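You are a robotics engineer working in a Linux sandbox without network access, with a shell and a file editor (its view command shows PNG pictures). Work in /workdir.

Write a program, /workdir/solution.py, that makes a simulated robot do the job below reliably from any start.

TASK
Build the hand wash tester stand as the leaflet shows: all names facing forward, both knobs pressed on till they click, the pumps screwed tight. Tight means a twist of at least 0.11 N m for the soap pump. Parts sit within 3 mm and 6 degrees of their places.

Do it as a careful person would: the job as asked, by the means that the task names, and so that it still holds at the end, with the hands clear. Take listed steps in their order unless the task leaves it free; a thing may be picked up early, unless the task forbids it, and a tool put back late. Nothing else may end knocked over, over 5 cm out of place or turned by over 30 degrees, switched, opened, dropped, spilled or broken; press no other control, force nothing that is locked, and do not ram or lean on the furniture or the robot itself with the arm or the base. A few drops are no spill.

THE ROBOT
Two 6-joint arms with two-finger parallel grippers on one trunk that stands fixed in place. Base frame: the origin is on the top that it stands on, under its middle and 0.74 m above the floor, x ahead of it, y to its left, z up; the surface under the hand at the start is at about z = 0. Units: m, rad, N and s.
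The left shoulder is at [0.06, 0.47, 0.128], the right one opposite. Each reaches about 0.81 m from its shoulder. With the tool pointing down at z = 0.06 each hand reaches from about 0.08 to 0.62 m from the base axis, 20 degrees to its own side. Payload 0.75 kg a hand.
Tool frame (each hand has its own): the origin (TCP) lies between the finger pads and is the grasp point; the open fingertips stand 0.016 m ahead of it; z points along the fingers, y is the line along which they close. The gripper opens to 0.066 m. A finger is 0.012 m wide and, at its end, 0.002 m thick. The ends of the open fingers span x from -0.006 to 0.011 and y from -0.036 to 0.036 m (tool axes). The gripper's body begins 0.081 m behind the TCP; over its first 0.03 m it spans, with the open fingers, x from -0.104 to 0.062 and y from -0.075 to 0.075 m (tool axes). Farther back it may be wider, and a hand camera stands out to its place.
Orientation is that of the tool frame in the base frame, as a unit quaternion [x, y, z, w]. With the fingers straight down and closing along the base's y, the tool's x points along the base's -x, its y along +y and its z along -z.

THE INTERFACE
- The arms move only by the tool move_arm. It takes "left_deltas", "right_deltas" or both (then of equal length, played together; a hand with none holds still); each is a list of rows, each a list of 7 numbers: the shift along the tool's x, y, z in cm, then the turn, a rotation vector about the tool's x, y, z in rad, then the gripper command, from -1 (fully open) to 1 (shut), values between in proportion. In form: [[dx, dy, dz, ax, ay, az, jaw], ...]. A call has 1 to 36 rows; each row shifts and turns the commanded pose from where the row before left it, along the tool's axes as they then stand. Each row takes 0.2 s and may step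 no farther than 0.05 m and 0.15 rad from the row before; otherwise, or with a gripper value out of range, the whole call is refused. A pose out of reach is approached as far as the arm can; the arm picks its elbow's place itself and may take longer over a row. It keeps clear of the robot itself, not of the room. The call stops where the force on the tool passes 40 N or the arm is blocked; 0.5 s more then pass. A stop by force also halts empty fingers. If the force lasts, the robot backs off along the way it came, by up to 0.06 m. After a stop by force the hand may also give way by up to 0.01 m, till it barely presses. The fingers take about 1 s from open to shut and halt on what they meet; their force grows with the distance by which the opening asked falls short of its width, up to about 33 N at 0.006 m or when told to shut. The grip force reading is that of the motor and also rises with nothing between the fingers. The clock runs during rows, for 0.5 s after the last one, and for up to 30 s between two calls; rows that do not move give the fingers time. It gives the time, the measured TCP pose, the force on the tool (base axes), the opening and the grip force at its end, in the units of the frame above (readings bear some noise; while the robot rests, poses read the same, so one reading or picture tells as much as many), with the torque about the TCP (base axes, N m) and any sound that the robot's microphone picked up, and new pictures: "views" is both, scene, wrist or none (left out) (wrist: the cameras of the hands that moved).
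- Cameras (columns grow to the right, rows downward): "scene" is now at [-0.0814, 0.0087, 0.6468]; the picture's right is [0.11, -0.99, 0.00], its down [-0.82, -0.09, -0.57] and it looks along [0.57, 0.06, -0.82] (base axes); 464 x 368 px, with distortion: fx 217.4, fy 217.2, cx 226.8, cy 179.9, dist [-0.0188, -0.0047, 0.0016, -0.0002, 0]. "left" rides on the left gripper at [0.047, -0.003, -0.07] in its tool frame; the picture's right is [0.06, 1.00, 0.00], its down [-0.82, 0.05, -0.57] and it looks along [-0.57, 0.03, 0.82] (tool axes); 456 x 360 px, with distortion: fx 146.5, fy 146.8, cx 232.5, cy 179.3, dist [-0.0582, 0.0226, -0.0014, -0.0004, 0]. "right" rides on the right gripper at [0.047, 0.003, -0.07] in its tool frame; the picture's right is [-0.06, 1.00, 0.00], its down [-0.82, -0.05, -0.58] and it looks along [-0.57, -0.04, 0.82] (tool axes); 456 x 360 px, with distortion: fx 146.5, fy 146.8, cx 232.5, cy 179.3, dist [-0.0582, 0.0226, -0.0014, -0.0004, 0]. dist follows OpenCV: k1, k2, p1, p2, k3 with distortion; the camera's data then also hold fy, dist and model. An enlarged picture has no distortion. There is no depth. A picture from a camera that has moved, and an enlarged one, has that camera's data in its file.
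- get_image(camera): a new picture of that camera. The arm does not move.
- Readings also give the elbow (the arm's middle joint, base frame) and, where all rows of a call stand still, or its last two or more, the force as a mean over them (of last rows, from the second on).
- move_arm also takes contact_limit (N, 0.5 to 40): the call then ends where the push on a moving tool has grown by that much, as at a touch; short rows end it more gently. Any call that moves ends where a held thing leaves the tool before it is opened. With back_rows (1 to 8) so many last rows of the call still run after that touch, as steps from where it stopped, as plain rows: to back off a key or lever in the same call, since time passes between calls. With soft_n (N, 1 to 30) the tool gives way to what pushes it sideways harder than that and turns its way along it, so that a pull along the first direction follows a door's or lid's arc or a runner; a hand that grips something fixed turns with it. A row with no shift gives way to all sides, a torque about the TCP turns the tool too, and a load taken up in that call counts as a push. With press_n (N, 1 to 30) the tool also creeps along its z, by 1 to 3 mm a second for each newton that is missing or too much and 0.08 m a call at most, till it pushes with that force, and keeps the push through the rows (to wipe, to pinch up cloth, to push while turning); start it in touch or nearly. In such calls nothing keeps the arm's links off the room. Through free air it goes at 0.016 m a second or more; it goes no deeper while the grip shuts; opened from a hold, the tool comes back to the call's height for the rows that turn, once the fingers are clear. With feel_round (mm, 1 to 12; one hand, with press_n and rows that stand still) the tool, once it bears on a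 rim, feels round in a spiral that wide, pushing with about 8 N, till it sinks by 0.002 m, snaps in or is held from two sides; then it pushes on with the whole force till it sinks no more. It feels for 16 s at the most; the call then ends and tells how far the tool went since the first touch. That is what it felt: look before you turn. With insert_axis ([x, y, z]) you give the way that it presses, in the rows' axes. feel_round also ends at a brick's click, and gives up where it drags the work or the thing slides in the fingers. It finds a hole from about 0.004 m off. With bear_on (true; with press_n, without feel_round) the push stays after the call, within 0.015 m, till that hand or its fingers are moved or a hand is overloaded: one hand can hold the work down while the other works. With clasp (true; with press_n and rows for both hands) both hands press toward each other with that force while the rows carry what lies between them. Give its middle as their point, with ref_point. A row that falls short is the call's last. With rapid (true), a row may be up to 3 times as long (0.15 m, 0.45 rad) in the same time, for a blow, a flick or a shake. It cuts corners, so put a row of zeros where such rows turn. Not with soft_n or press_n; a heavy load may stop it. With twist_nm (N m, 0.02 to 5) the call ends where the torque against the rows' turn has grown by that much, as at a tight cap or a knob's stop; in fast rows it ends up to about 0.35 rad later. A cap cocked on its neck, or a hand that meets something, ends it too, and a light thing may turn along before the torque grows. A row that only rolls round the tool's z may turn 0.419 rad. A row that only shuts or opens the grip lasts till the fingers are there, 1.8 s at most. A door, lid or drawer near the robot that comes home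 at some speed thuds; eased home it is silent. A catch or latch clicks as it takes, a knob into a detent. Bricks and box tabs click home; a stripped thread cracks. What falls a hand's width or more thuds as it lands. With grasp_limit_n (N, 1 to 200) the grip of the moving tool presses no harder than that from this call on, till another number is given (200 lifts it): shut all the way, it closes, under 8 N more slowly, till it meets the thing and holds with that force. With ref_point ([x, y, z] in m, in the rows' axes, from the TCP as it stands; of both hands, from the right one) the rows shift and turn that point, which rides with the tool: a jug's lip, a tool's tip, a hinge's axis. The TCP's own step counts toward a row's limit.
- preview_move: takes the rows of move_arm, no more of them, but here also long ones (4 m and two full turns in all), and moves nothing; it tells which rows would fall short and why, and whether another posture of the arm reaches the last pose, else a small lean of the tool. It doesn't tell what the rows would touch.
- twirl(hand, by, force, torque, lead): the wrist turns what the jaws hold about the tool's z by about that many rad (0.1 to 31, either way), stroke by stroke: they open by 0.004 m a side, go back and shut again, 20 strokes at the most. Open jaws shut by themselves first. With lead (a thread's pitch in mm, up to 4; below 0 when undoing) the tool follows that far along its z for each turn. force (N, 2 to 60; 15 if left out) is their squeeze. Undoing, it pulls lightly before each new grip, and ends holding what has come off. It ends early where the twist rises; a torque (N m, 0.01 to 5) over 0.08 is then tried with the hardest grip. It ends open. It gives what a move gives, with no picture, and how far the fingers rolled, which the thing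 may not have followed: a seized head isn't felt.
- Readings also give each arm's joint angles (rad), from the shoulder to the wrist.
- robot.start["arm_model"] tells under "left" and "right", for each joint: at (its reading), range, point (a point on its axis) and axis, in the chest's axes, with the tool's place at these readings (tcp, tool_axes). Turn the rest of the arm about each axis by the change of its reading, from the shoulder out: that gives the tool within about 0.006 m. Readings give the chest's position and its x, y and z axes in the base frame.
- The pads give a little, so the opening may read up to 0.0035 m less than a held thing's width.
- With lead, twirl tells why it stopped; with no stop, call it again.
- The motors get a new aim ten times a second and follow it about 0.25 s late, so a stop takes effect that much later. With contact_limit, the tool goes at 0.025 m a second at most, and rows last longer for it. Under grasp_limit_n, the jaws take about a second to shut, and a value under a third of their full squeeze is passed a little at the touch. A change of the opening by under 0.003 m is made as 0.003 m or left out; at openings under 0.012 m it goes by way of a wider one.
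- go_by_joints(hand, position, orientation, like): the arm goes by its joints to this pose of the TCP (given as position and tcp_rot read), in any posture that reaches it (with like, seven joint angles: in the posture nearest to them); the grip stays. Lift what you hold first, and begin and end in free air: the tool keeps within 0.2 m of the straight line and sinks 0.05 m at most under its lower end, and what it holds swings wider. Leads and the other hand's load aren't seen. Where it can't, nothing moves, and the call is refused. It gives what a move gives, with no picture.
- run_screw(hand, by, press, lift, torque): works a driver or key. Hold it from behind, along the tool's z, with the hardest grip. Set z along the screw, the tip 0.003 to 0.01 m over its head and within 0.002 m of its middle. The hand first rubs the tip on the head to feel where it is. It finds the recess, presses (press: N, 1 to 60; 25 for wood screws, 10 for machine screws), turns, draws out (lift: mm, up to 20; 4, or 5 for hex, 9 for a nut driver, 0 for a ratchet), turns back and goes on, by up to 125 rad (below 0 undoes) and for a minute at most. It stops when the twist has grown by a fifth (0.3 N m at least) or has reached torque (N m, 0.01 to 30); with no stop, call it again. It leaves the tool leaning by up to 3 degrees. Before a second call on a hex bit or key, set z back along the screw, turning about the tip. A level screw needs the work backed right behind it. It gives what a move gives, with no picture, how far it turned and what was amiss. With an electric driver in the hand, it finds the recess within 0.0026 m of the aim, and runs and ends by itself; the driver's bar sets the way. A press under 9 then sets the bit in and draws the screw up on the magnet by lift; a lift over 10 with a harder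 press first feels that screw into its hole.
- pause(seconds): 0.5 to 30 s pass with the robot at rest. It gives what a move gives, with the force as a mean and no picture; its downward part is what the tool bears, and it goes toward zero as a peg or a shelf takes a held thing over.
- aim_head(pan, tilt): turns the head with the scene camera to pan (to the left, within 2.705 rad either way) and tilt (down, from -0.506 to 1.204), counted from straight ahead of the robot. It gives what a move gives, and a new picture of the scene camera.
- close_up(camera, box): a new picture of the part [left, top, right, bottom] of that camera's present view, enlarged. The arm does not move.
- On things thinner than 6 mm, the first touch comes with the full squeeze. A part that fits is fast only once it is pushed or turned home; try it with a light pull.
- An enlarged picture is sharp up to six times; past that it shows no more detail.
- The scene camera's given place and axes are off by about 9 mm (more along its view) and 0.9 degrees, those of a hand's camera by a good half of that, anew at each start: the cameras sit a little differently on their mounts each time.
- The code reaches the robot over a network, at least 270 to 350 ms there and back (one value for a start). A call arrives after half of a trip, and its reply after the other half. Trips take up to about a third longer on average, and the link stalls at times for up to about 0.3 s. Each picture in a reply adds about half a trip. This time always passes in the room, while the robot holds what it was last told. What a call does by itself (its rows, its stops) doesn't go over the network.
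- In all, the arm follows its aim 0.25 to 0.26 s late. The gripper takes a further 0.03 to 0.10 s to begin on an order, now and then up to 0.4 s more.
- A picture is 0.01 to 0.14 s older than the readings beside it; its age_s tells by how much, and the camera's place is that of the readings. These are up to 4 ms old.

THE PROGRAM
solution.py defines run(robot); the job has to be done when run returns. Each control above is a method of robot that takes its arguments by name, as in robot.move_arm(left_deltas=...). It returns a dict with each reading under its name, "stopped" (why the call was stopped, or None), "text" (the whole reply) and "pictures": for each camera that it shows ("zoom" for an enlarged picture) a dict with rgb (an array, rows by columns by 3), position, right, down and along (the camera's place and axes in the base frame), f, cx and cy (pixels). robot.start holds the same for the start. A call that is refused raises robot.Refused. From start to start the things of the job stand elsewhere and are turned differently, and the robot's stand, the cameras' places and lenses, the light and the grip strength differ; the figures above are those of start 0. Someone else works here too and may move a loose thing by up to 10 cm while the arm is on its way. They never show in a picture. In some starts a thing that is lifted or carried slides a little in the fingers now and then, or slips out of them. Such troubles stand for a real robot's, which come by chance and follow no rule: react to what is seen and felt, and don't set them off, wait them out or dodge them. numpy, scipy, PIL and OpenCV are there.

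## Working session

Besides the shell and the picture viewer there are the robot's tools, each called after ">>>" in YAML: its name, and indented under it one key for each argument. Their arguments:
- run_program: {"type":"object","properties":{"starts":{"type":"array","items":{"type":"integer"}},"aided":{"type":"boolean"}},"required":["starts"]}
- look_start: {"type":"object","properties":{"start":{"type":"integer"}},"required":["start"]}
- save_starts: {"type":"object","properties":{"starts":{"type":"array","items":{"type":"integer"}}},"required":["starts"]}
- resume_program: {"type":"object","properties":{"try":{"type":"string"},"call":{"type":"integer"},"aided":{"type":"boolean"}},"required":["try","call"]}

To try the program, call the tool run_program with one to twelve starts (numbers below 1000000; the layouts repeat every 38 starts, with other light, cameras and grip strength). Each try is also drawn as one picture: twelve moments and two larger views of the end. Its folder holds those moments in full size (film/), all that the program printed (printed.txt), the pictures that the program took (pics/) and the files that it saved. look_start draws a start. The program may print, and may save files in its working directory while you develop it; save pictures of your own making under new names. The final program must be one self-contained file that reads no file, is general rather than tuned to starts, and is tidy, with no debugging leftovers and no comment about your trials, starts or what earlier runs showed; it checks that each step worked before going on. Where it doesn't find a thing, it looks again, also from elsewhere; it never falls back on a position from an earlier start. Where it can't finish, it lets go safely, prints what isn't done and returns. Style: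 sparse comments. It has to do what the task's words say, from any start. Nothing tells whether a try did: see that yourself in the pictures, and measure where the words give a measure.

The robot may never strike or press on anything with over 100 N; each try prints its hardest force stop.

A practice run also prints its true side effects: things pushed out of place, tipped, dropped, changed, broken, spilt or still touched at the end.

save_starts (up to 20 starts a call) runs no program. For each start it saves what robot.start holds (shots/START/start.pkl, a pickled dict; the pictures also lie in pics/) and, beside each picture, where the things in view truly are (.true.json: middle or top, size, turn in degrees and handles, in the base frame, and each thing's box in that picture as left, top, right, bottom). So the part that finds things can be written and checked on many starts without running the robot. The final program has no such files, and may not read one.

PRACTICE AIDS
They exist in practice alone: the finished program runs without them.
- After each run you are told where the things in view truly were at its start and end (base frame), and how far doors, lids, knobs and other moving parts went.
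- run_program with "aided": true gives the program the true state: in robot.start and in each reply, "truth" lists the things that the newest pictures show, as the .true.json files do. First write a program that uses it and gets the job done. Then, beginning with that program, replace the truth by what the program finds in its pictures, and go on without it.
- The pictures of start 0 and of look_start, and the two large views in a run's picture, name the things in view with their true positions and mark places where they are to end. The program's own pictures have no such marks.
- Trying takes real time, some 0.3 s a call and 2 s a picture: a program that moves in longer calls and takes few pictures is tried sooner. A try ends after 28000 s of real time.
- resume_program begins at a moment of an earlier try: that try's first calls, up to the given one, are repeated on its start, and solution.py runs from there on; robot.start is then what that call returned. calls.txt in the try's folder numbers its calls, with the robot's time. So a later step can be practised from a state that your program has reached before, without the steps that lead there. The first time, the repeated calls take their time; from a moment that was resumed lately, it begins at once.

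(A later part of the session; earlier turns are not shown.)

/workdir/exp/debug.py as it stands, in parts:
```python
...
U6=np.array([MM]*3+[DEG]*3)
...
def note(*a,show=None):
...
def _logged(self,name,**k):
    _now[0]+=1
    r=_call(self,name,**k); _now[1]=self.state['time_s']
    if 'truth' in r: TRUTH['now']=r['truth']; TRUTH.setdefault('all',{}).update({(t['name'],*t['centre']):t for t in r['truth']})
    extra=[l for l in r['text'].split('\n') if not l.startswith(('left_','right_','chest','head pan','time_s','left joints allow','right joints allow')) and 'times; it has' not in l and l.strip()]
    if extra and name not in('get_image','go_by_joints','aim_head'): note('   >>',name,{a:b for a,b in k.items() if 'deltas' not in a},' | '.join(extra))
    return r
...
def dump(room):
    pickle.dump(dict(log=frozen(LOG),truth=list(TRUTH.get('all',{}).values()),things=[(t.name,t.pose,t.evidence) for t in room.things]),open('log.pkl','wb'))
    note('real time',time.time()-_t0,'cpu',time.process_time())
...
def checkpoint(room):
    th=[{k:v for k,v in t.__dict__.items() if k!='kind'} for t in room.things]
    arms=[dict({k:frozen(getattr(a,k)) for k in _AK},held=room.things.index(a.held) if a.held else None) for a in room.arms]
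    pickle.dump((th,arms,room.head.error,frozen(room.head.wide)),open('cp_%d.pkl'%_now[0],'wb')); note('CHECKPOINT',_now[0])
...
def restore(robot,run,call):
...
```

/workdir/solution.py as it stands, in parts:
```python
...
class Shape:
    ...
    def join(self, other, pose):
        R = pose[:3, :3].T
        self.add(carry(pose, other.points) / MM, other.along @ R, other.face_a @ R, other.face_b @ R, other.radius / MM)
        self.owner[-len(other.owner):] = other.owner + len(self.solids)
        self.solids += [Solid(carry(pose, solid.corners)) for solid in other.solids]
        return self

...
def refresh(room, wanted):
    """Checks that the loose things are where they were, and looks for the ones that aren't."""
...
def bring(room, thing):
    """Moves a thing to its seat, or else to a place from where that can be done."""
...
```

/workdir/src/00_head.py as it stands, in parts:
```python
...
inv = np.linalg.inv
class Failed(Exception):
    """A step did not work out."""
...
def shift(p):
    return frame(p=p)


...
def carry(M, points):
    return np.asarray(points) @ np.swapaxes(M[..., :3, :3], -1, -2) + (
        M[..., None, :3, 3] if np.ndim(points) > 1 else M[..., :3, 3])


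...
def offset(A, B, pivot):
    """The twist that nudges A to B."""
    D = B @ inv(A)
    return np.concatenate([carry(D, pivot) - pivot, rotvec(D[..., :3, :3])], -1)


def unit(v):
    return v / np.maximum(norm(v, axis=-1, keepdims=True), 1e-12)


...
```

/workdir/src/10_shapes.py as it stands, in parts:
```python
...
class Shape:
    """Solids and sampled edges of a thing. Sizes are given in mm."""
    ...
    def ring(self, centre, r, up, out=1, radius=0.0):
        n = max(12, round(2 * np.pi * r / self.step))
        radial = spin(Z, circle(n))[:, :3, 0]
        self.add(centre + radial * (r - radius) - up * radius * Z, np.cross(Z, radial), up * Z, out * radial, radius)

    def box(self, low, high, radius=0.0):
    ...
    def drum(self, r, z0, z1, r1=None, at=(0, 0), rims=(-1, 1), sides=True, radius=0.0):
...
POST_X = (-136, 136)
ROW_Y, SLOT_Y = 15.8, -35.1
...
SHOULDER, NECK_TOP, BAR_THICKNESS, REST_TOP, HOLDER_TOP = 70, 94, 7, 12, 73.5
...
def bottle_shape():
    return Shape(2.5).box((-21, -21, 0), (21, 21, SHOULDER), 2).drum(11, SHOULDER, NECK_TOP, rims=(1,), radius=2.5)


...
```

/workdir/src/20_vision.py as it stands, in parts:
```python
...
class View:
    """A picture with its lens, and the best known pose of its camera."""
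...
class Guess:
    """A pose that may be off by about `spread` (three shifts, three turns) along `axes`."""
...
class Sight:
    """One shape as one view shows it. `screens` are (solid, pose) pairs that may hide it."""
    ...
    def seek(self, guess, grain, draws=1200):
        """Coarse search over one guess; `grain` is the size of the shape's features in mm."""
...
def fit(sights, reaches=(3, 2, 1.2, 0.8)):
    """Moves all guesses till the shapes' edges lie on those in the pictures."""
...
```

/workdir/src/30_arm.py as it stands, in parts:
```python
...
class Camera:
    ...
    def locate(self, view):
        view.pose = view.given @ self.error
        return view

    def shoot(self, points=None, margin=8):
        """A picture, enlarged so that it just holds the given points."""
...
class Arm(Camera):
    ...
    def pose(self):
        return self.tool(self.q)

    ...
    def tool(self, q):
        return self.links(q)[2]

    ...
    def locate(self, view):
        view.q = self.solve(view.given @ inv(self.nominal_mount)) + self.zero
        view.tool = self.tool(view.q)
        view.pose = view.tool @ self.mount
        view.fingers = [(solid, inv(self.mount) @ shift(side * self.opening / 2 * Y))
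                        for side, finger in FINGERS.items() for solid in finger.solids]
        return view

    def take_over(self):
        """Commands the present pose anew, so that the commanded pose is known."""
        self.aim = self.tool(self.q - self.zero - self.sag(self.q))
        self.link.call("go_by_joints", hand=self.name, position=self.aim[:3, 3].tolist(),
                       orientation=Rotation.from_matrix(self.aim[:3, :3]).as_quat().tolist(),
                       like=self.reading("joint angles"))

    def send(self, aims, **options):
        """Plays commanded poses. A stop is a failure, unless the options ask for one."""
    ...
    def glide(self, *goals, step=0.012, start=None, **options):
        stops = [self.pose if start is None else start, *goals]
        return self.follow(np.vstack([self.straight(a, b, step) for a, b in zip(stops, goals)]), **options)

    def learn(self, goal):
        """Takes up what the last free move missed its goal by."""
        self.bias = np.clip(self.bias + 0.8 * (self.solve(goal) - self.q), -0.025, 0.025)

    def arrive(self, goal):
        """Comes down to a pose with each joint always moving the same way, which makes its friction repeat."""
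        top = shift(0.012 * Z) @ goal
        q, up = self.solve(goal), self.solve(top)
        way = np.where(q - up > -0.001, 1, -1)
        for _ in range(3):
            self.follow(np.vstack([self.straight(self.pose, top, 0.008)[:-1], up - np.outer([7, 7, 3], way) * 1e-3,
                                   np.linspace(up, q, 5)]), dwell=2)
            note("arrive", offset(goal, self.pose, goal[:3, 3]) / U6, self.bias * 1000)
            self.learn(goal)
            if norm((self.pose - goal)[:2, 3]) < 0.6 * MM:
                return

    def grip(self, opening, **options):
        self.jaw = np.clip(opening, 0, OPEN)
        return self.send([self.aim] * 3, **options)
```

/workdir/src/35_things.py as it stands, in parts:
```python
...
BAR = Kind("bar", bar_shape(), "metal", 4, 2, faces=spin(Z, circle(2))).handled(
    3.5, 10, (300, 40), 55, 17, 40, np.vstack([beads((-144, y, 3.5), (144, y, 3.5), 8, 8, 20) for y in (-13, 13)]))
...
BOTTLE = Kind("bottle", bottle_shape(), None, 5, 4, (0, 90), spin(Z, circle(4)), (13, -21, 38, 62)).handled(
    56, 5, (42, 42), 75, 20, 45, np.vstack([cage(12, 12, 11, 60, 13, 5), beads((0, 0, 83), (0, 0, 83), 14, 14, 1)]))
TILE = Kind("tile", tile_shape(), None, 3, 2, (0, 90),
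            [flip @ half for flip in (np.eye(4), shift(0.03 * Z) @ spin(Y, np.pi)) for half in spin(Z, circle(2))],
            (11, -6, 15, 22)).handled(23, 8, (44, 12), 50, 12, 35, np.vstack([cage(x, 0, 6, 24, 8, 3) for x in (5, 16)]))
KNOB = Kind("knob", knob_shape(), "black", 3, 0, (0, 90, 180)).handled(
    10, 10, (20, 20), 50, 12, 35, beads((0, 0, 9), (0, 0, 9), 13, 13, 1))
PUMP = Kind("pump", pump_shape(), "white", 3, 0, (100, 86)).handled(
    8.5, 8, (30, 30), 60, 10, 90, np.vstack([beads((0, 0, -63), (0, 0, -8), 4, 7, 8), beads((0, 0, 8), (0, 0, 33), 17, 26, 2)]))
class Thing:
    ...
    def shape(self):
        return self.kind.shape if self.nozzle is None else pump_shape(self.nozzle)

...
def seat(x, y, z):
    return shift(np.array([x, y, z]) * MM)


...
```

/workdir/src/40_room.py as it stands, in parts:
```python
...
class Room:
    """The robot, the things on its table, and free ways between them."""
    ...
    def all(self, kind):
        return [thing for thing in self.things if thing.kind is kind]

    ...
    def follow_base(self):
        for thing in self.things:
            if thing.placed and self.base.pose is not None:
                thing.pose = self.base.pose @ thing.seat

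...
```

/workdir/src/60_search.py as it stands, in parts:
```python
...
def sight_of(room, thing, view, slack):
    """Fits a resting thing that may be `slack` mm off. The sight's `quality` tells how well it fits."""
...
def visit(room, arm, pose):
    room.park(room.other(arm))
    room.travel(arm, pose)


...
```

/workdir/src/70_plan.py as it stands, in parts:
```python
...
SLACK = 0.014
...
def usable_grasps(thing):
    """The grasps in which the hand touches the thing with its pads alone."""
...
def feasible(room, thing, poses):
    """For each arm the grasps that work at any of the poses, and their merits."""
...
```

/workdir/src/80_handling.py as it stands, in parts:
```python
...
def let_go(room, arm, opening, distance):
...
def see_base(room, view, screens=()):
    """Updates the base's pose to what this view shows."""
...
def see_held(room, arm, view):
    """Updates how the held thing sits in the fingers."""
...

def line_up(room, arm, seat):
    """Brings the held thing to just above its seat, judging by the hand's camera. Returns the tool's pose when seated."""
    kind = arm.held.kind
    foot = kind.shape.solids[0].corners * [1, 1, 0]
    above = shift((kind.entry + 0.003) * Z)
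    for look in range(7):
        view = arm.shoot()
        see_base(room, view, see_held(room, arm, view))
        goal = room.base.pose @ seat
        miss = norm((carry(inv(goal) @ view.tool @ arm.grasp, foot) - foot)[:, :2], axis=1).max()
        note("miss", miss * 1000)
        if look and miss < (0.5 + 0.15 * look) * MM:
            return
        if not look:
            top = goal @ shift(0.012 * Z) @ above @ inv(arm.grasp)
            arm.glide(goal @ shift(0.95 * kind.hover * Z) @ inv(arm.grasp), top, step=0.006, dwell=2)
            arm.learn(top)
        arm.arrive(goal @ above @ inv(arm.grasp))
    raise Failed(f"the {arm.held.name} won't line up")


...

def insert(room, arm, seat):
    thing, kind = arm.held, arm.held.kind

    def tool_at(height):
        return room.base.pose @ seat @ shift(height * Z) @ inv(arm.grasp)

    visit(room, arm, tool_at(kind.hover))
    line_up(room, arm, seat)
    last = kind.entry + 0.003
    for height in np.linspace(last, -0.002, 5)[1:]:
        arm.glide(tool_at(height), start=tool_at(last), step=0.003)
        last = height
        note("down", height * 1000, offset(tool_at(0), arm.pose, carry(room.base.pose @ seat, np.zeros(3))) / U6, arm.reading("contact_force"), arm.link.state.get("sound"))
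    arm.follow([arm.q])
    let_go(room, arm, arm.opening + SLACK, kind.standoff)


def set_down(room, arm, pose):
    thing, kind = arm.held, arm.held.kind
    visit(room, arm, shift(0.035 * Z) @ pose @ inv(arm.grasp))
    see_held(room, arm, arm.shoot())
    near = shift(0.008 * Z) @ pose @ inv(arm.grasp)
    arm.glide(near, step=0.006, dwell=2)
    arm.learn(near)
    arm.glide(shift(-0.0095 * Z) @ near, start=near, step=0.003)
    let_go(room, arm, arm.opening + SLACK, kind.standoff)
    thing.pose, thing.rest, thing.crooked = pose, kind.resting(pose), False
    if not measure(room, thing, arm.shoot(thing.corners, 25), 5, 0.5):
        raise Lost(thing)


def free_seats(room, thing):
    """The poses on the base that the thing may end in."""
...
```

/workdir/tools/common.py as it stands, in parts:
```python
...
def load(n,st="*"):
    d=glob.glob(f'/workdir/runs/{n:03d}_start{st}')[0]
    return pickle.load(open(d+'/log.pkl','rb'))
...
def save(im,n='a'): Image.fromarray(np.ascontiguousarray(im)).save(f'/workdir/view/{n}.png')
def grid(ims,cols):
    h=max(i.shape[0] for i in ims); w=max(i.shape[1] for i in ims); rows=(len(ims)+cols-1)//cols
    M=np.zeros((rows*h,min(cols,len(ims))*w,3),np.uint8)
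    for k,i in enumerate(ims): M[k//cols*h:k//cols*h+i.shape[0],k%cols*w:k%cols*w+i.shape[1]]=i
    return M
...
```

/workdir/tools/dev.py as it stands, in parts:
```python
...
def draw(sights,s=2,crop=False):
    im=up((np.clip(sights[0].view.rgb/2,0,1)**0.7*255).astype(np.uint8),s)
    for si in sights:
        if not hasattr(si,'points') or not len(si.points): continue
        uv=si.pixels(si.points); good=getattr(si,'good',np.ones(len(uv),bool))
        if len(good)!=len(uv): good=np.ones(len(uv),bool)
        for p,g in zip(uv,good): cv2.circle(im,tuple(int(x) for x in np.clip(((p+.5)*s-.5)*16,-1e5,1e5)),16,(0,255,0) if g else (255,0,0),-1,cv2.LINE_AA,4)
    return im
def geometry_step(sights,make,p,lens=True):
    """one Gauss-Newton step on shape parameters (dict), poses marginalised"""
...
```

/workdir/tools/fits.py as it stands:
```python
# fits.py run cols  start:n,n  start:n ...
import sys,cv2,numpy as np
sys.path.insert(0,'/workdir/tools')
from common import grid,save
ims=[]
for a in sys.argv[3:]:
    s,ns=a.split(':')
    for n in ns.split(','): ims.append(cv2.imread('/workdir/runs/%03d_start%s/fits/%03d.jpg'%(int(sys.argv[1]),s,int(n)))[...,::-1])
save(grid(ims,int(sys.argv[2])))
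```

```bash
cd /workdir
python - <<'E'
p='src/30_arm.py'; s=open(p).read()
a=s.index("    def arrive(self, goal):"); b=s.index("    def grip(self")
s=s[:a]+'''    def press(self, force, rows=3, **options):
        """Pushes straight down, then lets the push go."""
        reply = self.send([self.aim] * rows, press_n=force, insert_axis=(-self.pose[2, :3]).tolist(), **options)
        self.take_over()
        return reply

'''+s[b:]
open(p,'w').write(s)
p='src/80_handling.py'; s=open(p).read()
a=s.index("def line_up("); b=s.index("def set_down(")
s=s[:a]+'''def insert(room, arm, seat):
    """Lines the held thing up over its seat by the hand's camera and feels it in."""
    thing, kind = arm.held, arm.held.kind

    def tool_at(height):
        return room.base.pose @ seat @ shift(height * Z) @ inv(arm.grasp)

    def look():
        view = arm.shoot()
        see_base(room, view, see_held(room, arm, view))

    visit(room, arm, tool_at(kind.hover))
    for attempt in range(4):
        look()
        top = tool_at(kind.entry + 0.012)
        arm.glide(tool_at(0.95 * kind.hover), top, step=0.006, dwell=2)
        arm.learn(top)
        look()
        inward = 0.001 * unit((arm.shoulder - top[:3, 3]) * [1, 1, 0])  # a push sends the soft arm outward
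        arm.glide(shift(inward) @ tool_at(kind.entry + 0.002), start=top, step=0.003)
        note("before", offset(tool_at(0), arm.pose, carry(room.base.pose @ seat, np.zeros(3))) / U6)
        arm.press(28 if kind is KNOB else 10, feel_round=6 + attempt)
        note("felt", offset(tool_at(0), arm.pose, carry(room.base.pose @ seat, np.zeros(3))) / U6, arm.opening * 1000)
        if (arm.pose - tool_at(0))[2, 3] < 0.4 * kind.entry:
            return let_go(room, arm, arm.opening + SLACK, kind.standoff)
        arm.glide(shift(0.6 * kind.entry * Z) @ arm.pose, tool_at(kind.hover), step=0.006)
    raise Failed(f"the {thing.name} won't go in")


'''+s[b:]
open(p,'w').write(s)
E
cat > /tmp/b.py <<'E'
exec(open('/workdir/tools/dev.py').read())
import os; os.chdir('/tmp/w'); exec(open('/workdir/exp/debug.py').read())
class R: start=pickle.load(open('/workdir/shots/4/start.pkl','rb'))
for st in (1,14):
  room=Room(R); room.unseen=[]
  for t,(n,p,ev) in zip(room.things,load(9,st)['things']): t.pose=p; t.evidence=ev
  for t in room.all(BOTTLE)+room.all(TILE)+room.all(BAR): t.placed=True
  for t,x in zip(room.all(KNOB),POST_X): t.placed=True; t.seat=seat(x,ROW_Y,85.3)
  room.follow_base()
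  for t in room.all(PUMP):
    print(t.pose[:3,3],t.pose[:3,2],'usable leans',sorted(set(usable_grasps(t)%36)))
    for a,(p,m) in feasible(room,t,t.pose[None]).items(): print('  take',a.name,sorted(set(p%36)))
  S=free_seats(room,t)
  for i in range(4):
    for a,(p,m) in feasible(room,t,room.base.pose@S[16*i:16*i+16]).items(): print('  put',i,a.name,sorted(set(p%36)))
E
python /tmp/b.py | sed 's/np.int64(\([0-9]*\))/\1/g'
```

```text
[ 0.3  -0.29  0.02] [-0.15 -0.97 -0.17] usable leans [0, 1, 2, 3, 4, 5, 6, 7, 8, 9, 10, 11, 12, 13, 14, 15, 16, 17, 18, 19, 20, 21, 22, 23, 24, 25, 26, 27, 28, 29, 30, 31, 32, 33, 34, 35]
  take left []
  take right []
[ 0.13 -0.03  0.02] [ 0.13  0.98 -0.16] usable leans [0, 1, 2, 3, 4, 5, 6, 7, 8, 9, 10, 11, 12, 13, 14, 15, 16, 17, 18, 19, 20, 21, 22, 23, 24, 25, 26, 27, 28, 29, 30, 31, 32, 33, 34, 35]
  take left [7, 8, 9, 10, 11, 25, 26, 27, 28, 29]
  take right [8, 9, 10, 11, 12]
[ 0.51 -0.35  0.02] [ 0.33 -0.93 -0.18] usable leans [0, 1, 2, 3, 4, 5, 6, 7, 8, 9, 10, 11, 12, 13, 14, 15, 16, 17, 18, 19, 20, 21, 22, 23, 24, 25, 26, 27, 28, 29, 30, 31, 32, 33, 34, 35]
  take left []
  take right [8, 9, 10, 11, 12, 25, 26, 27, 28]
[ 0.23 -0.3   0.02] [ 0.02  0.95 -0.32] usable leans [0, 1, 2, 3, 4, 5, 6, 7, 8, 9, 10, 11, 12, 13, 14, 15, 16, 17, 18, 19, 20, 21, 22, 23, 24, 25, 26, 27, 28, 29, 30, 31, 32, 33, 34, 35]
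  take left []
  take right [7, 8, 9, 10, 11, 12, 13, 14, 15, 23, 24, 25, 26, 27, 28, 29, 30]
  put 0 left [0, 1, 2, 3, 4, 5, 6, 7, 8, 29, 30, 31, 32, 33, 34, 35]
  put 0 right [3, 4, 5, 6, 7, 30, 31, 32, 33]
  put 1 left [0, 1, 2, 3, 4, 5, 6, 7, 29, 30, 31, 32, 33, 34, 35]
  put 1 right [2, 3, 4, 5, 6, 7, 30, 31, 32, 33, 34]
  put 2 left [1, 2, 3, 4, 5, 6, 7, 30, 31, 32, 33, 34, 35]
  put 2 right [0, 1, 2, 3, 4, 5, 6, 7, 30, 31, 32, 33, 34, 35]
  put 3 left [3, 4, 5, 6, 7, 30, 31, 32, 33]
  put 3 right [0, 1, 2, 3, 4, 5, 6, 7, 30, 31, 32, 33, 34, 35]
[ 0.23 -0.34  0.02] [ 0.55  0.82 -0.17] usable leans [0, 1, 2, 3, 4, 5, 6, 7, 8, 9, 10, 11, 12, 13, 14, 15, 16, 17, 18, 19, 20, 21, 22, 23, 24, 25, 26, 27, 28, 29, 30, 31, 32, 33, 34, 35]
  take left []
  take right [8, 9, 10, 11, 12, 25, 26, 27]
[0.2  0.08 0.02] [-0.08 -0.98 -0.16] usable leans [0, 1, 2, 3, 4, 5, 6, 7, 8, 9, 10, 11, 12, 13, 14, 15, 16, 17, 18, 19, 20, 21, 22, 23, 24, 25, 26, 27, 28, 29, 30, 31, 32, 33, 34, 35]
  take left [7, 8, 9, 10, 11, 12, 24, 25, 26, 27, 28, 29]
  take right [7, 26, 27, 28, 29]
[ 0.22 -0.14  0.02] [-0.96  0.22 -0.19] usable leans [0, 1, 2, 3, 4, 5, 6, 7, 8, 9, 10, 11, 12, 13, 14, 15, 16, 17, 18, 19, 20, 21, 22, 23, 24, 25, 26, 27, 28, 29, 30, 31, 32, 33, 34, 35]
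  take left [29]
  take right [6, 7, 8, 9, 10, 11, 25, 26, 27, 28, 29, 30, 31]
[ 0.45 -0.27  0.02] [ 0.98 -0.1  -0.15] usable leans [0, 1, 2, 3, 4, 5, 6, 7, 8, 9, 10, 11, 12, 13, 14, 15, 16, 17, 18, 19, 20, 21, 22, 23, 24, 25, 26, 27, 28, 29, 30, 31, 32, 33, 34, 35]
  take left []
  take right []
  put 0 left [1, 2, 3, 4, 5, 31, 32, 33, 34, 35]
  put 0 right [0, 1, 2, 3, 4, 5, 6, 7, 8, 30, 31, 32, 33, 34, 35]
  put 1 left [0, 1, 2, 3, 4, 5, 6, 7, 29, 30, 31, 32, 33, 34, 35]
  put 1 right [1, 2, 3, 4, 5, 31, 32, 33, 34, 35]
  put 2 left [0, 1, 2, 3, 4, 5, 6, 7, 8, 29, 30, 31, 32, 33, 34, 35]
  put 2 right [2, 3, 4, 5, 31, 32, 33, 34]
  put 3 left [0, 1, 2, 3, 4, 5, 6, 7, 8, 29, 30, 31, 32, 33, 34, 35]
  put 3 right [4, 5, 31, 32]
```

```bash
cd /workdir && cat > exp/e8.py <<'E'
def run(robot):
    room=restore(robot,RUN,CALL)
    for t in room.all(BOTTLE)[::-1]+room.all(TILE)[::-1]+room.all(BAR)+room.all(KNOB)+room.all(PUMP)[:1]:
        for i in range(3):
            if t.placed: break
            refresh(room,[t]); checkpoint(room)
            try: bring(room,t)
            except Failed as f:
                note('FAILED',str(f)); print(f)
                if any(a.held for a in room.arms): return
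        if not t.placed: return
    refresh(room,[]); checkpoint(room); room.head.shoot(room.base.corners); dump(room)
E
cat > tools/mk.sh <<'E'
#!/bin/sh
# mk.sh eN [run call]
cd /workdir; (cat src/*.py exp/debug.py; echo "RUN,CALL='$2',${3:-0}"; cat exp/$1.py) > solution.py; python -m py_compile solution.py
E
chmod +x tools/mk.sh; tools/mk.sh e8 010_start4 117
python - <<'E'
p='/workdir/exp/debug.py'; s=open(p).read()
s=s.replace("if 'deltas' not in a},' | '.join(extra))","if 'deltas' not in a and a!='insert_axis'},' | '.join(extra).replace('; the commanded pose is now the measured one','.').replace('it sank and bears again, or is held from two sides','SANK').replace(' tool went since the first touch',''))")
open(p,'w').write(s)
E
tools/mk.sh e8 010_start4 117
```

```text
(no output)
```

>>> resume_program:
  try: "010_start4"
  call: 117
  aided: true

```text
start 4: the program ran to its end; ended at 602 s after 80 calls; force stops 0; side effects: tester bottle0 is still touched; picture: runs/012_start4/film.png
truly, at the start (base frame, m): tester base middle [0.319, 0.011, 0.048], turned -86.0 degrees; pink tester bottle middle [0.506, 0.274, 0.047], turned -123.0 degrees; pink scent tile middle [0.277, 0.234, 0.015], turned -164.0 degrees; yellow tester bottle middle [0.583, 0.388, 0.047], turned 126.0 degrees; yellow scent tile middle [0.134, 0.235, 0.015], turned -175.0 degrees; green tester bottle middle [0.358, 0.386, 0.047], turned -39.0 degrees; green scent tile middle [0.131, 0.134, 0.015], turned -101.0 degrees; purple tester bottle middle [0.395, 0.225, 0.047], turned -23.0 degrees; purple scent tile middle [0.115, 0.024, 0.015], turned 142.0 degrees; locking bar middle [0.447, -0.029, 0.015], turned -86.0 degrees; soap pump middle [0.453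, -0.367, 0.019], turned 77.0 degrees; soap pump middle [0.217, -0.097, 0.019], turned -55.0 degrees; soap pump middle [0.229, -0.252, 0.019], turned -143.0 degrees; soap pump middle [0.385, -0.38, 0.019], turned -143.0 degrees; locking knob middle [0.202, 0.046, 0.009], turned 50.0 degrees; locking knob middle [0.189, -0.194, 0.009], turned 79.0 degrees
truly, at the end (base frame, m): tester base middle [0.319, 0.011, 0.048], turned -87.0 degrees; pink tester bottle middle [0.332, 0.1, 0.099], turned -89.0 degrees; pink scent tile middle [0.277, 0.234, 0.015], turned -164.0 degrees; yellow tester bottle middle [0.334, 0.041, 0.055], turned -86.0 degrees; yellow scent tile middle [0.134, 0.235, 0.015], turned -175.0 degrees; green tester bottle middle [0.338, -0.019, 0.055], turned -86.0 degrees; green scent tile middle [0.131, 0.134, 0.015], turned -101.0 degrees; purple tester bottle middle [0.341, -0.078, 0.055], turned -87.0 degrees; purple scent tile middle [0.115, 0.024, 0.015], turned 142.0 degrees; locking bar middle [0.447, -0.029, 0.015], turned -86.0 degrees; soap pump middle [0.453, -0.367, 0.019], turned 77.0 degrees; soap pump middle [0.217, -0.097, 0.019], turned -55.0 degrees; soap pump middle [0.229, -0.252, 0.019], turned -143.0 degrees; soap pump middle [0.385, -0.38, 0.019], turned -143.0 degrees; locking knob middle [0.202, 0.046, 0.009], turned 50.0 degrees; locking knob middle [0.189, -0.194, 0.009], turned 79.0 degrees
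the pink bottle won't go in
```

```bash
cd /workdir && grep -v "measure" runs/012_start4/debug.txt | sed 's/\(base.*\]\) \[.*\]$/\1/' | cut -c1-200 | tail -52
```

```text
[126 367s] gripped green bottle 40.9 33.0
[129 375s]#3 held green bottle [0.43, 0.48] 47 [-0.47  0.09 -1.51 -0.1  -2.53 -0.39]
[129 375s]#4 base 1.0 142 [-0.83 -0.99 -0.22 -0.12 -0.04 -0.13]
[131 378s]#5 held green bottle [0.58, 0.57] 64 [-0.08  0.14 -0.62 -0.08 -1.14 -0.85]
[131 378s]#6 base 0.971 168 [ 0.03 -0.6  -0.06  0.08  0.02  0.01]
[132 380s] before [-0.67 -2.14 25.16 -0.41 -0.32 -0.12]
[133 396s]    >> move_arm {'press_n': 10, 'feel_round': 6} the left: [-0.0002, 0.0061, -0.0185] | stopped in row 3 (left hand): SANK.
[134 397s] felt [-0.31  1.96  1.26 -1.69 -0.33  0.86] 40.9
[138 406s] CHECKPOINT 138
[143 420s] bring yellow bottle left 0.486 [ 0. -0. -1.] [-0. -0. -1.]
[148 436s] at grasp [ 1.23  3.05  2.56 -0.02 -0.2   0.19]
[149 438s] gripped yellow bottle 40.9 32.5
[152 447s]#10 held yellow bottle [0.93] 101 [-0.17 -0.28 -0.84  0.19  0.68 -0.08]
[152 447s]#11 base 0.978 88 [-0.31  0.7   0.17 -0.02 -0.02 -0.01]
[154 450s]#12 held yellow bottle [0.77] 83 [ 0.13 -0.05  0.45 -0.23 -0.33  0.07]
[154 450s]#13 base 0.968 90 [-0.17 -0.08  0.08 -0.07 -0.01  0.06]
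[155 453s] before [ 0.24  0.04 23.68 -0.02  0.02  0.01]
[156 463s]    >> move_arm {'press_n': 10, 'feel_round': 6} the left: [-0.0015, 0.0018, -0.0189] | stopped in row 3 (left hand): SANK.
[157 464s] felt [ 0.34 -0.71 -1.   -1.22 -0.01 -0.16] 40.9
[162 473s] CHECKPOINT 162
[162 473s] bring pink bottle left 0.47 [ 0. -0. -1.] [ 0.  0. -1.]
[166 483s] at grasp [ 0.38  1.08  0.69  0.19 -0.07 -0.27]
[167 485s] gripped pink bottle 40.9 32.4
[170 494s]#16 held pink bottle [0.45, 0.42] 49 [ 0.35  0.11 -2.27 -0.61 -4.24 -0.68]
[170 494s]#17 base 0.892 83 [-0.53 -0.02 -0.16 -0.07  0.23 -0.13]
[172 497s]#18 held pink bottle [0.45, 0.45] 50 [-0.16 -0.13 -0.77  0.04 -2.15 -0.09]
[172 497s]#19 base 0.704 69 [ 0.03  1.36  0.21 -0.04 -0.03  0.13]
[173 500s] before [ 0.58  0.57 23.38 -0.03 -0.23  0.06]
[174 518s]    >> move_arm {'press_n': 10, 'feel_round': 6} the left: [-0.0014, -0.0032, 0.0001]
[175 519s] felt [-0.56 -5.04 19.33 -1.24 -1.76  1.82] 40.9
[177 521s]#20 held pink bottle [0.41, 0.43] 45 [ 0.05  0.05 -0.35 -0.59  0.35 -0.34]
[177 521s]#21 base 0.816 80 [-0.16 -0.89 -0.45  0.06 -0.01 -0.11]
[179 524s]#22 held pink bottle [0.4, 0.41] 44 [-0.08  0.21  0.07 -0.48  0.25 -0.47]
[179 524s]#23 base 0.971 67 [ 0.27 -0.    0.27  0.    0.01  0.  ]
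[180 527s] before [ 1.49  3.14 22.98  0.12 -0.15  0.46]
[181 545s]    >> move_arm {'press_n': 10, 'feel_round': 7} the left: [-0.0067, -0.0009, -0.004]
[182 546s] felt [-1.91 -0.9  19.08 -2.19 -0.96  1.22] 40.9
[184 548s]#24 held pink bottle [0.41, 0.41] 45 [-0.02  0.16 -0.17 -0.38  0.52 -0.25]
[184 548s]#25 base 0.768 73 [-0.24 -0.61  0.09 -0.03  0.04 -0.02]
[186 551s]#26 held pink bottle [0.51, 0.51] 58 [ 0.29  0.12  0.51 -0.95  1.57 -0.38]
[186 551s]#27 base 0.825 66 [ 0.12  0.28  0.12  0.   -0.02  0.07]
[187 554s] before [-0.08  2.32 21.3  -0.08  0.01  0.1 ]
[188 572s]    >> move_arm {'press_n': 10, 'feel_round': 8} the left: [-0.0034, -0.0014, -0.0001]
[189 573s] felt [-2.9  -3.56 20.11 -1.64 -1.88  1.72] 40.9
[191 575s]#28 held pink bottle [0.6, 0.57] 67 [-0.1   0.12 -0.11 -0.2  -0.03 -0.33]
[191 575s]#29 base 0.755 77 [ 0.03  1.18 -0.18 -0.01 -0.02  0.01]
[193 578s]#30 held pink bottle [0.56, 0.48] 63 [ 0.02 -0.02  0.02  0.02 -0.03 -0.14]
[193 578s]#31 base 0.914 74 [-0.15 -0.61 -0.3   0.07 -0.02 -0.08]
[194 581s] before [-1.56  1.82 21.64 -0.02  0.17  0.14]
[195 599s]    >> move_arm {'press_n': 10, 'feel_round': 9} the left: [-0.0029, 0.0063, -0.002]
[196 600s] felt [-3.59  2.21 18.6  -2.58 -0.88  1.1 ] 40.9
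[197 602s] FAILED the pink bottle won't go in
```

```bash
cd /workdir && python tools/fits.py 12 3 4:3,5,10,16,18,30 && ls runs/012_start4/pics | head -40 | tr '\n' ' '
```

```text
148_zoom.json 148_zoom.png 150_scene.json 150_scene.png 152_zoom.json 152_zoom.png 154_zoom.json 154_zoom.png 161_left.json 161_left.png 163_left.json 163_left.png 171_scene.json 171_scene.png 173_zoom.json 173_zoom.png 176_zoom.json 176_zoom.png 180_zoom.json 180_zoom.png 186_left.json 186_left.png 188_left.json 188_left.png 196_scene.json 196_scene.png 197_zoom.json 197_zoom.png 199_zoom.json 199_zoom.png 205_left.json 205_left.png 207_left.json 207_left.png 213_left.json 213_left.png 215_left.json 215_left.png 221_left.json 221_left.png 
```

View /workdir/view/a.png

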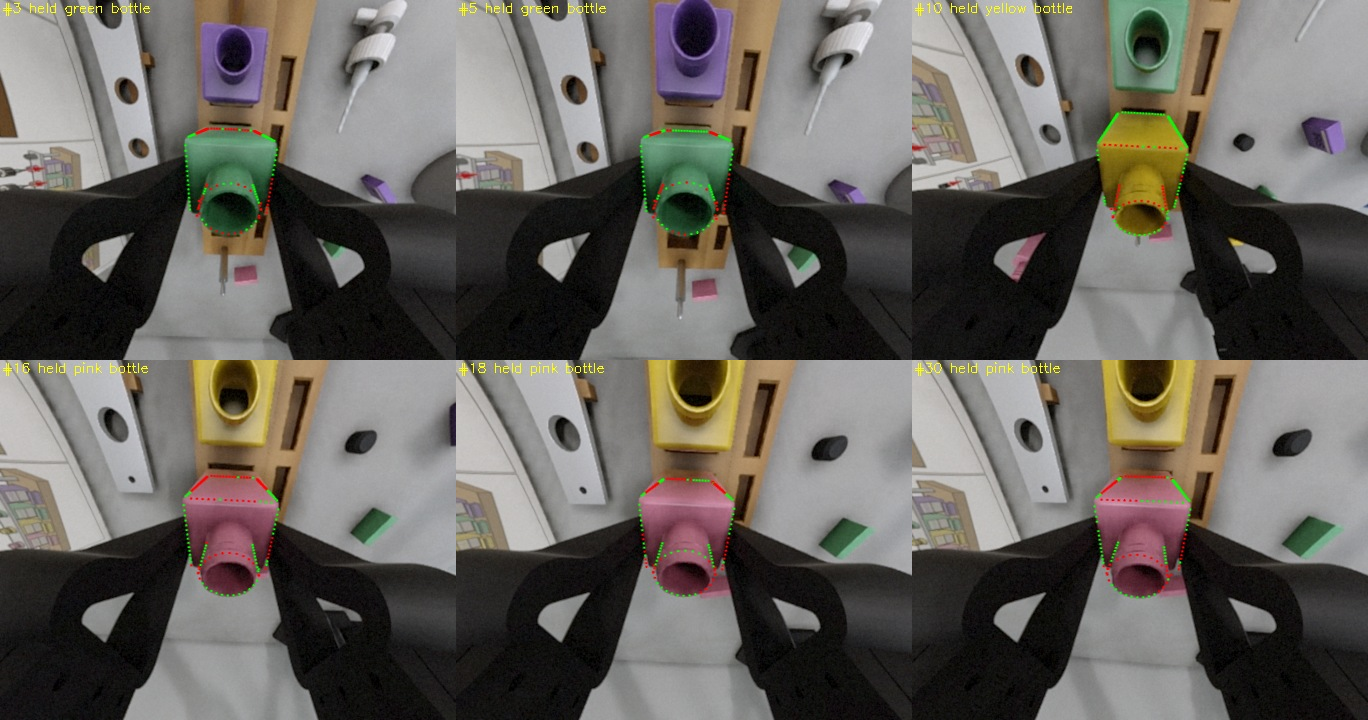

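```bash
cd /workdir && df -h . | tail -1; du -sh runs; cat runs/012_start4/pics/205_left.json | head -c 700; python - <<'E'
import cv2,numpy as np,sys
sys.path.insert(0,'tools')
from common import *
ims=[]
for n in (161,205,207):
    im=cv2.imread(f'runs/012_start4/pics/{n}_left.png')[...,::-1][95:250,165:300]
    ims.append(cv2.resize(((im/255.)**.7*255).astype(np.uint8),None,fx=3.3,fy=3.3,interpolation=cv2.INTER_CUBIC))
save(grid(ims,3))
E
```

```text
/dev/vda        252G  1.9G   80G   3% /
458M	runs
{"position": [0.3381, 0.0606, 0.1827], "right": [-0.992, -0.1248, -0.0137], "down": [-0.1075, 0.788, 0.6062], "along": [-0.0649, 0.6029, -0.7952], "f": 146.5, "cx": 232.5, "cy": 179.3, "fy": 146.8, "dist": [-0.0582, 0.0226, -0.0014, -0.0004, 0], "model": "radial", "age_s": 0.052}
```

View /workdir/view/a.png

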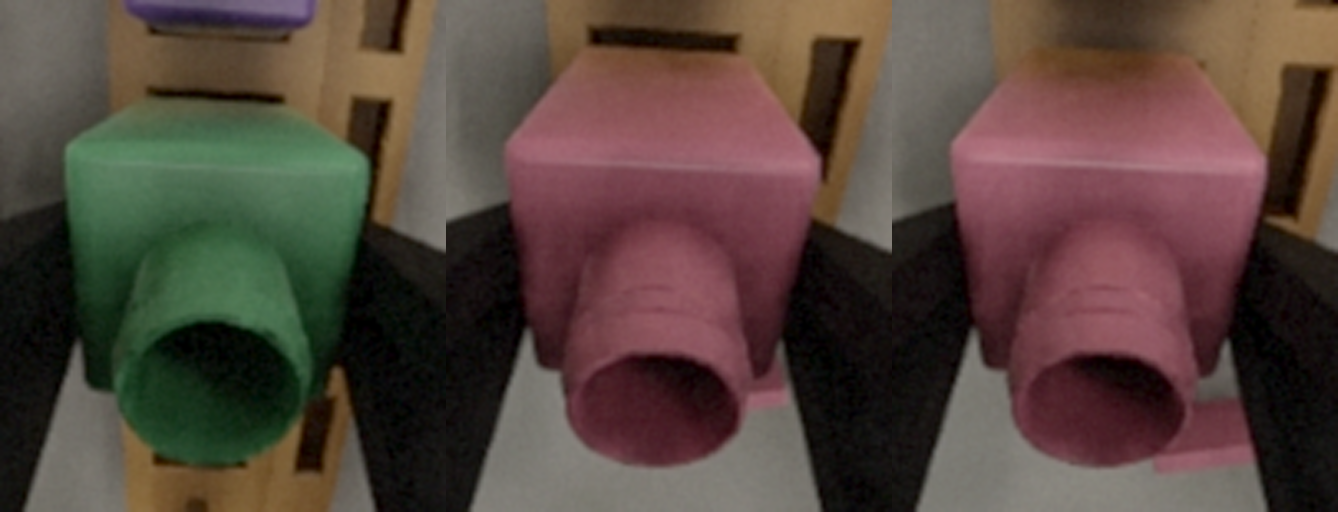

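```bash
cd /workdir && python - <<'E'
import cv2,numpy as np,sys
sys.path.insert(0,'tools')
from common import *
ims=[]
for n in (152,176,199):
    im=cv2.imread(f'runs/012_start4/pics/{n}_zoom.png')[...,::-1]
    ims.append(((im/255.)**.7*255).astype(np.uint8))
save(grid(ims,3))
E
```

```text
(no output)
```

View /workdir/view/a.png

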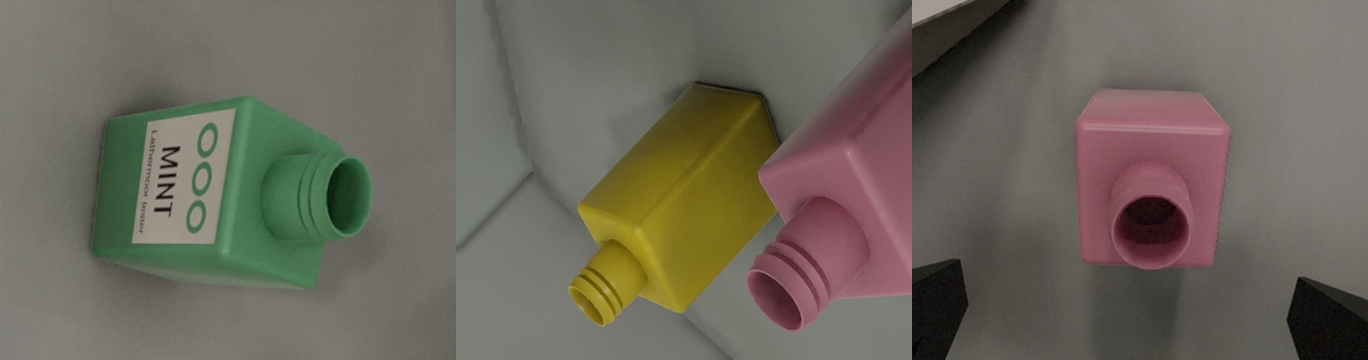

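```bash
cd /workdir && cat > tools/cp.py <<'E'
# offline: room from a checkpoint, views from pics
exec(open('/workdir/tools/dev.py').read())
import os,json; os.makedirs('/tmp/w',exist_ok=True); os.chdir('/tmp/w'); exec(open('/workdir/exp/debug.py').read())
class Dummy:
    start=pickle.load(open('/workdir/shots/4/start.pkl','rb')); Refused=KeyError
    def pause(**k): return Dummy.start
def room_at(run,call): return restore(Dummy,run,call)
def pic(run,name):
    f='/workdir/runs/%s/pics/%s'%(run,name); d=json.load(open(f+'.json')); d['rgb']=cv2.imread(f+'.png')[...,::-1]; return View(d)
E
cat > /tmp/b.py <<'E'
exec(open('/workdir/tools/cp.py').read())
r='012_start4'; room=room_at(r,118+1) if 0 else room_at(r,int(sorted(glob.glob('/workdir/runs/%s/cp_*'%r))[0].split('_')[-1][:-4]))
B=room.all(BOTTLE); arm=room.arms[0]; S=[]
for n,k in ((152,2),(154,2),(176,1),(180,1),(199,0)):
    s=sight_of(room,B[k],arm.locate(pic(r,'%d_zoom'%n)),5); s.thing=Guess(s.thing.pose,(3,3,3,1,1,2)); S.append(s)
def make(p):
    s=Shape(2.5).box((-21,-21,p['foot']),(21,21,p['sh']),p['r']).drum(p['nr'],70,p['z1'],rims=(1,)).drum(p['nr'],p['z1'],94,p['tr'],rims=(1,),sides=False)
    s.ring(94*Z,p['ir'],1,-1); return s
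p=dict(foot=0,sh=70,r=2,nr=11,z1=90.5,tr=10,ir=9.2)
for i in range(4):
    for s in S: s.shape=make(p)
    for s in S: fit([s],(1.2,.8,.5))
    p=geometry_step(S,make,p,False)
print([round(s.share,2) for s in S])
save(grid([draw([s],2)[60:660,150:800] for s in (S[0],S[2])],2))
E
python /tmp/b.py
```

```text
rms 0.362 foot=0.21(0.42) sh=70.02(0.17) r=2.86(0.13) nr=10.99(0.04) z1=90.18(0.14) tr=9.92(0.04) ir=9.05(0.05) cx,cy,f%,bloom [ 0.   -0.    0.    0.01] [0.   0.   0.   0.19]Traceback (most recent call last):
  File "/tmp/b.py", line 13, in <module>
    p=geometry_step(S,make,p,False)
  File "<string>", line 33, in geometry_step
IndexError: index 308 is out of bounds for axis 0 with size 308
```

View /workdir/view/a.png

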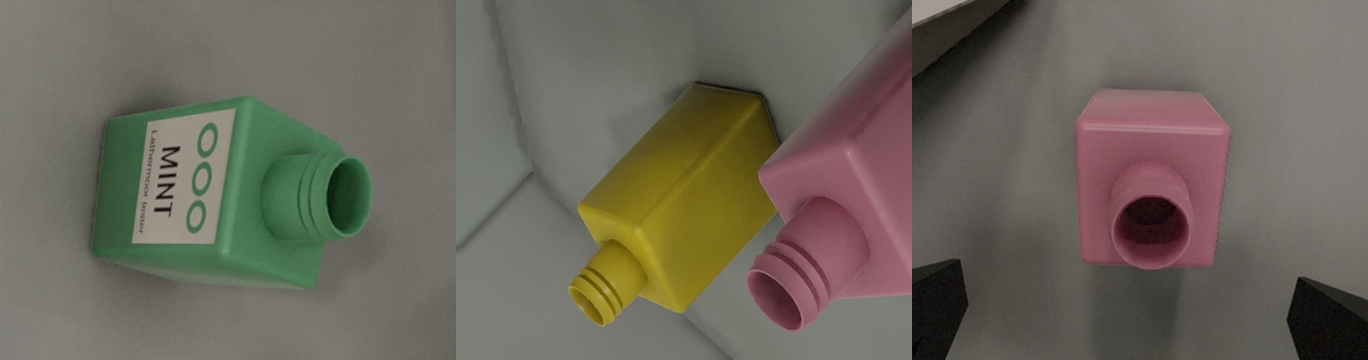

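```bash
cd /workdir && python - <<'E'
p='src/10_shapes.py'; s=open(p).read()
s=s.replace("""    return Shape(2.5).box((-21, -21, 0), (21, 21, SHOULDER), 2).drum(11, SHOULDER, NECK_TOP, rims=(1,), radius=2.5)
""","""    shape = Shape(2.5).box((-21, -21, 0), (21, 21, SHOULDER), 2.7).drum(11, SHOULDER, 90.2, rims=(1,))
    shape.drum(11, 90.2, NECK_TOP, 9.9, rims=(1,), sides=False).ring(NECK_TOP * Z, 9, 1, -1)
    return shape
""")
open(p,'w').write(s)
E
cat > /tmp/b.py <<'E'
exec(open('/workdir/tools/cp.py').read())
r='012_start4'; room=room_at(r,162); Dummy.start['left_grip_width']=.0409
B=room.all(BOTTLE); arm=room.arms[0]; S=[]
for n,k,pick in ((161,2,1),(186,1,0),(205,0,0),(207,0,0)):
    view=arm.locate(pic(r,'%d_left'%n)); g=BOTTLE.grasps[pick]; pose=view.tool@g
    for sp in ((1.5,.5,2,.3,.3,.3),(3,.7,3,1,5,1)):
        G=Guess(pose,sp,carry(pose,BOTTLE.hold),view.tool[:3,:3]); s=Sight(view,BOTTLE.shape,B[k].tone,G); s.seek(G,1.5,600); fit([s],(2,1.2,.8))
        print(n,round(s.share,2),offset(g,inv(view.tool)@G.pose,carry(g,BOTTLE.hold))/U6)
    S.append(s)
save(grid([draw([s],3)[300:740,520:860] for s in S],4))
E
python /tmp/b.py
```

```text
161 0.3 [ 1.73 -0.13  1.61 -0.02 -0.02 -0.01]
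161 0.46 [ -0.43   0.03  -2.64  -0.33 -23.03  -0.29]
186 0.94 [-0.1  -0.27  1.3   0.11  0.09 -0.01]
186 0.94 [-0.17 -0.27  1.4   0.2   0.24 -0.06]
205 0.67 [ 2.56 -0.3  -0.91  0.08  0.03 -0.01]
205 0.48 [ 1.95 -0.27 -2.66  0.2  -7.04 -0.13]
207 0.66 [ 2.5  -0.33 -0.88  0.09  0.04  0.  ]
207 0.42 [ 1.85 -0.22 -2.55 -0.04 -6.95 -0.26]
```

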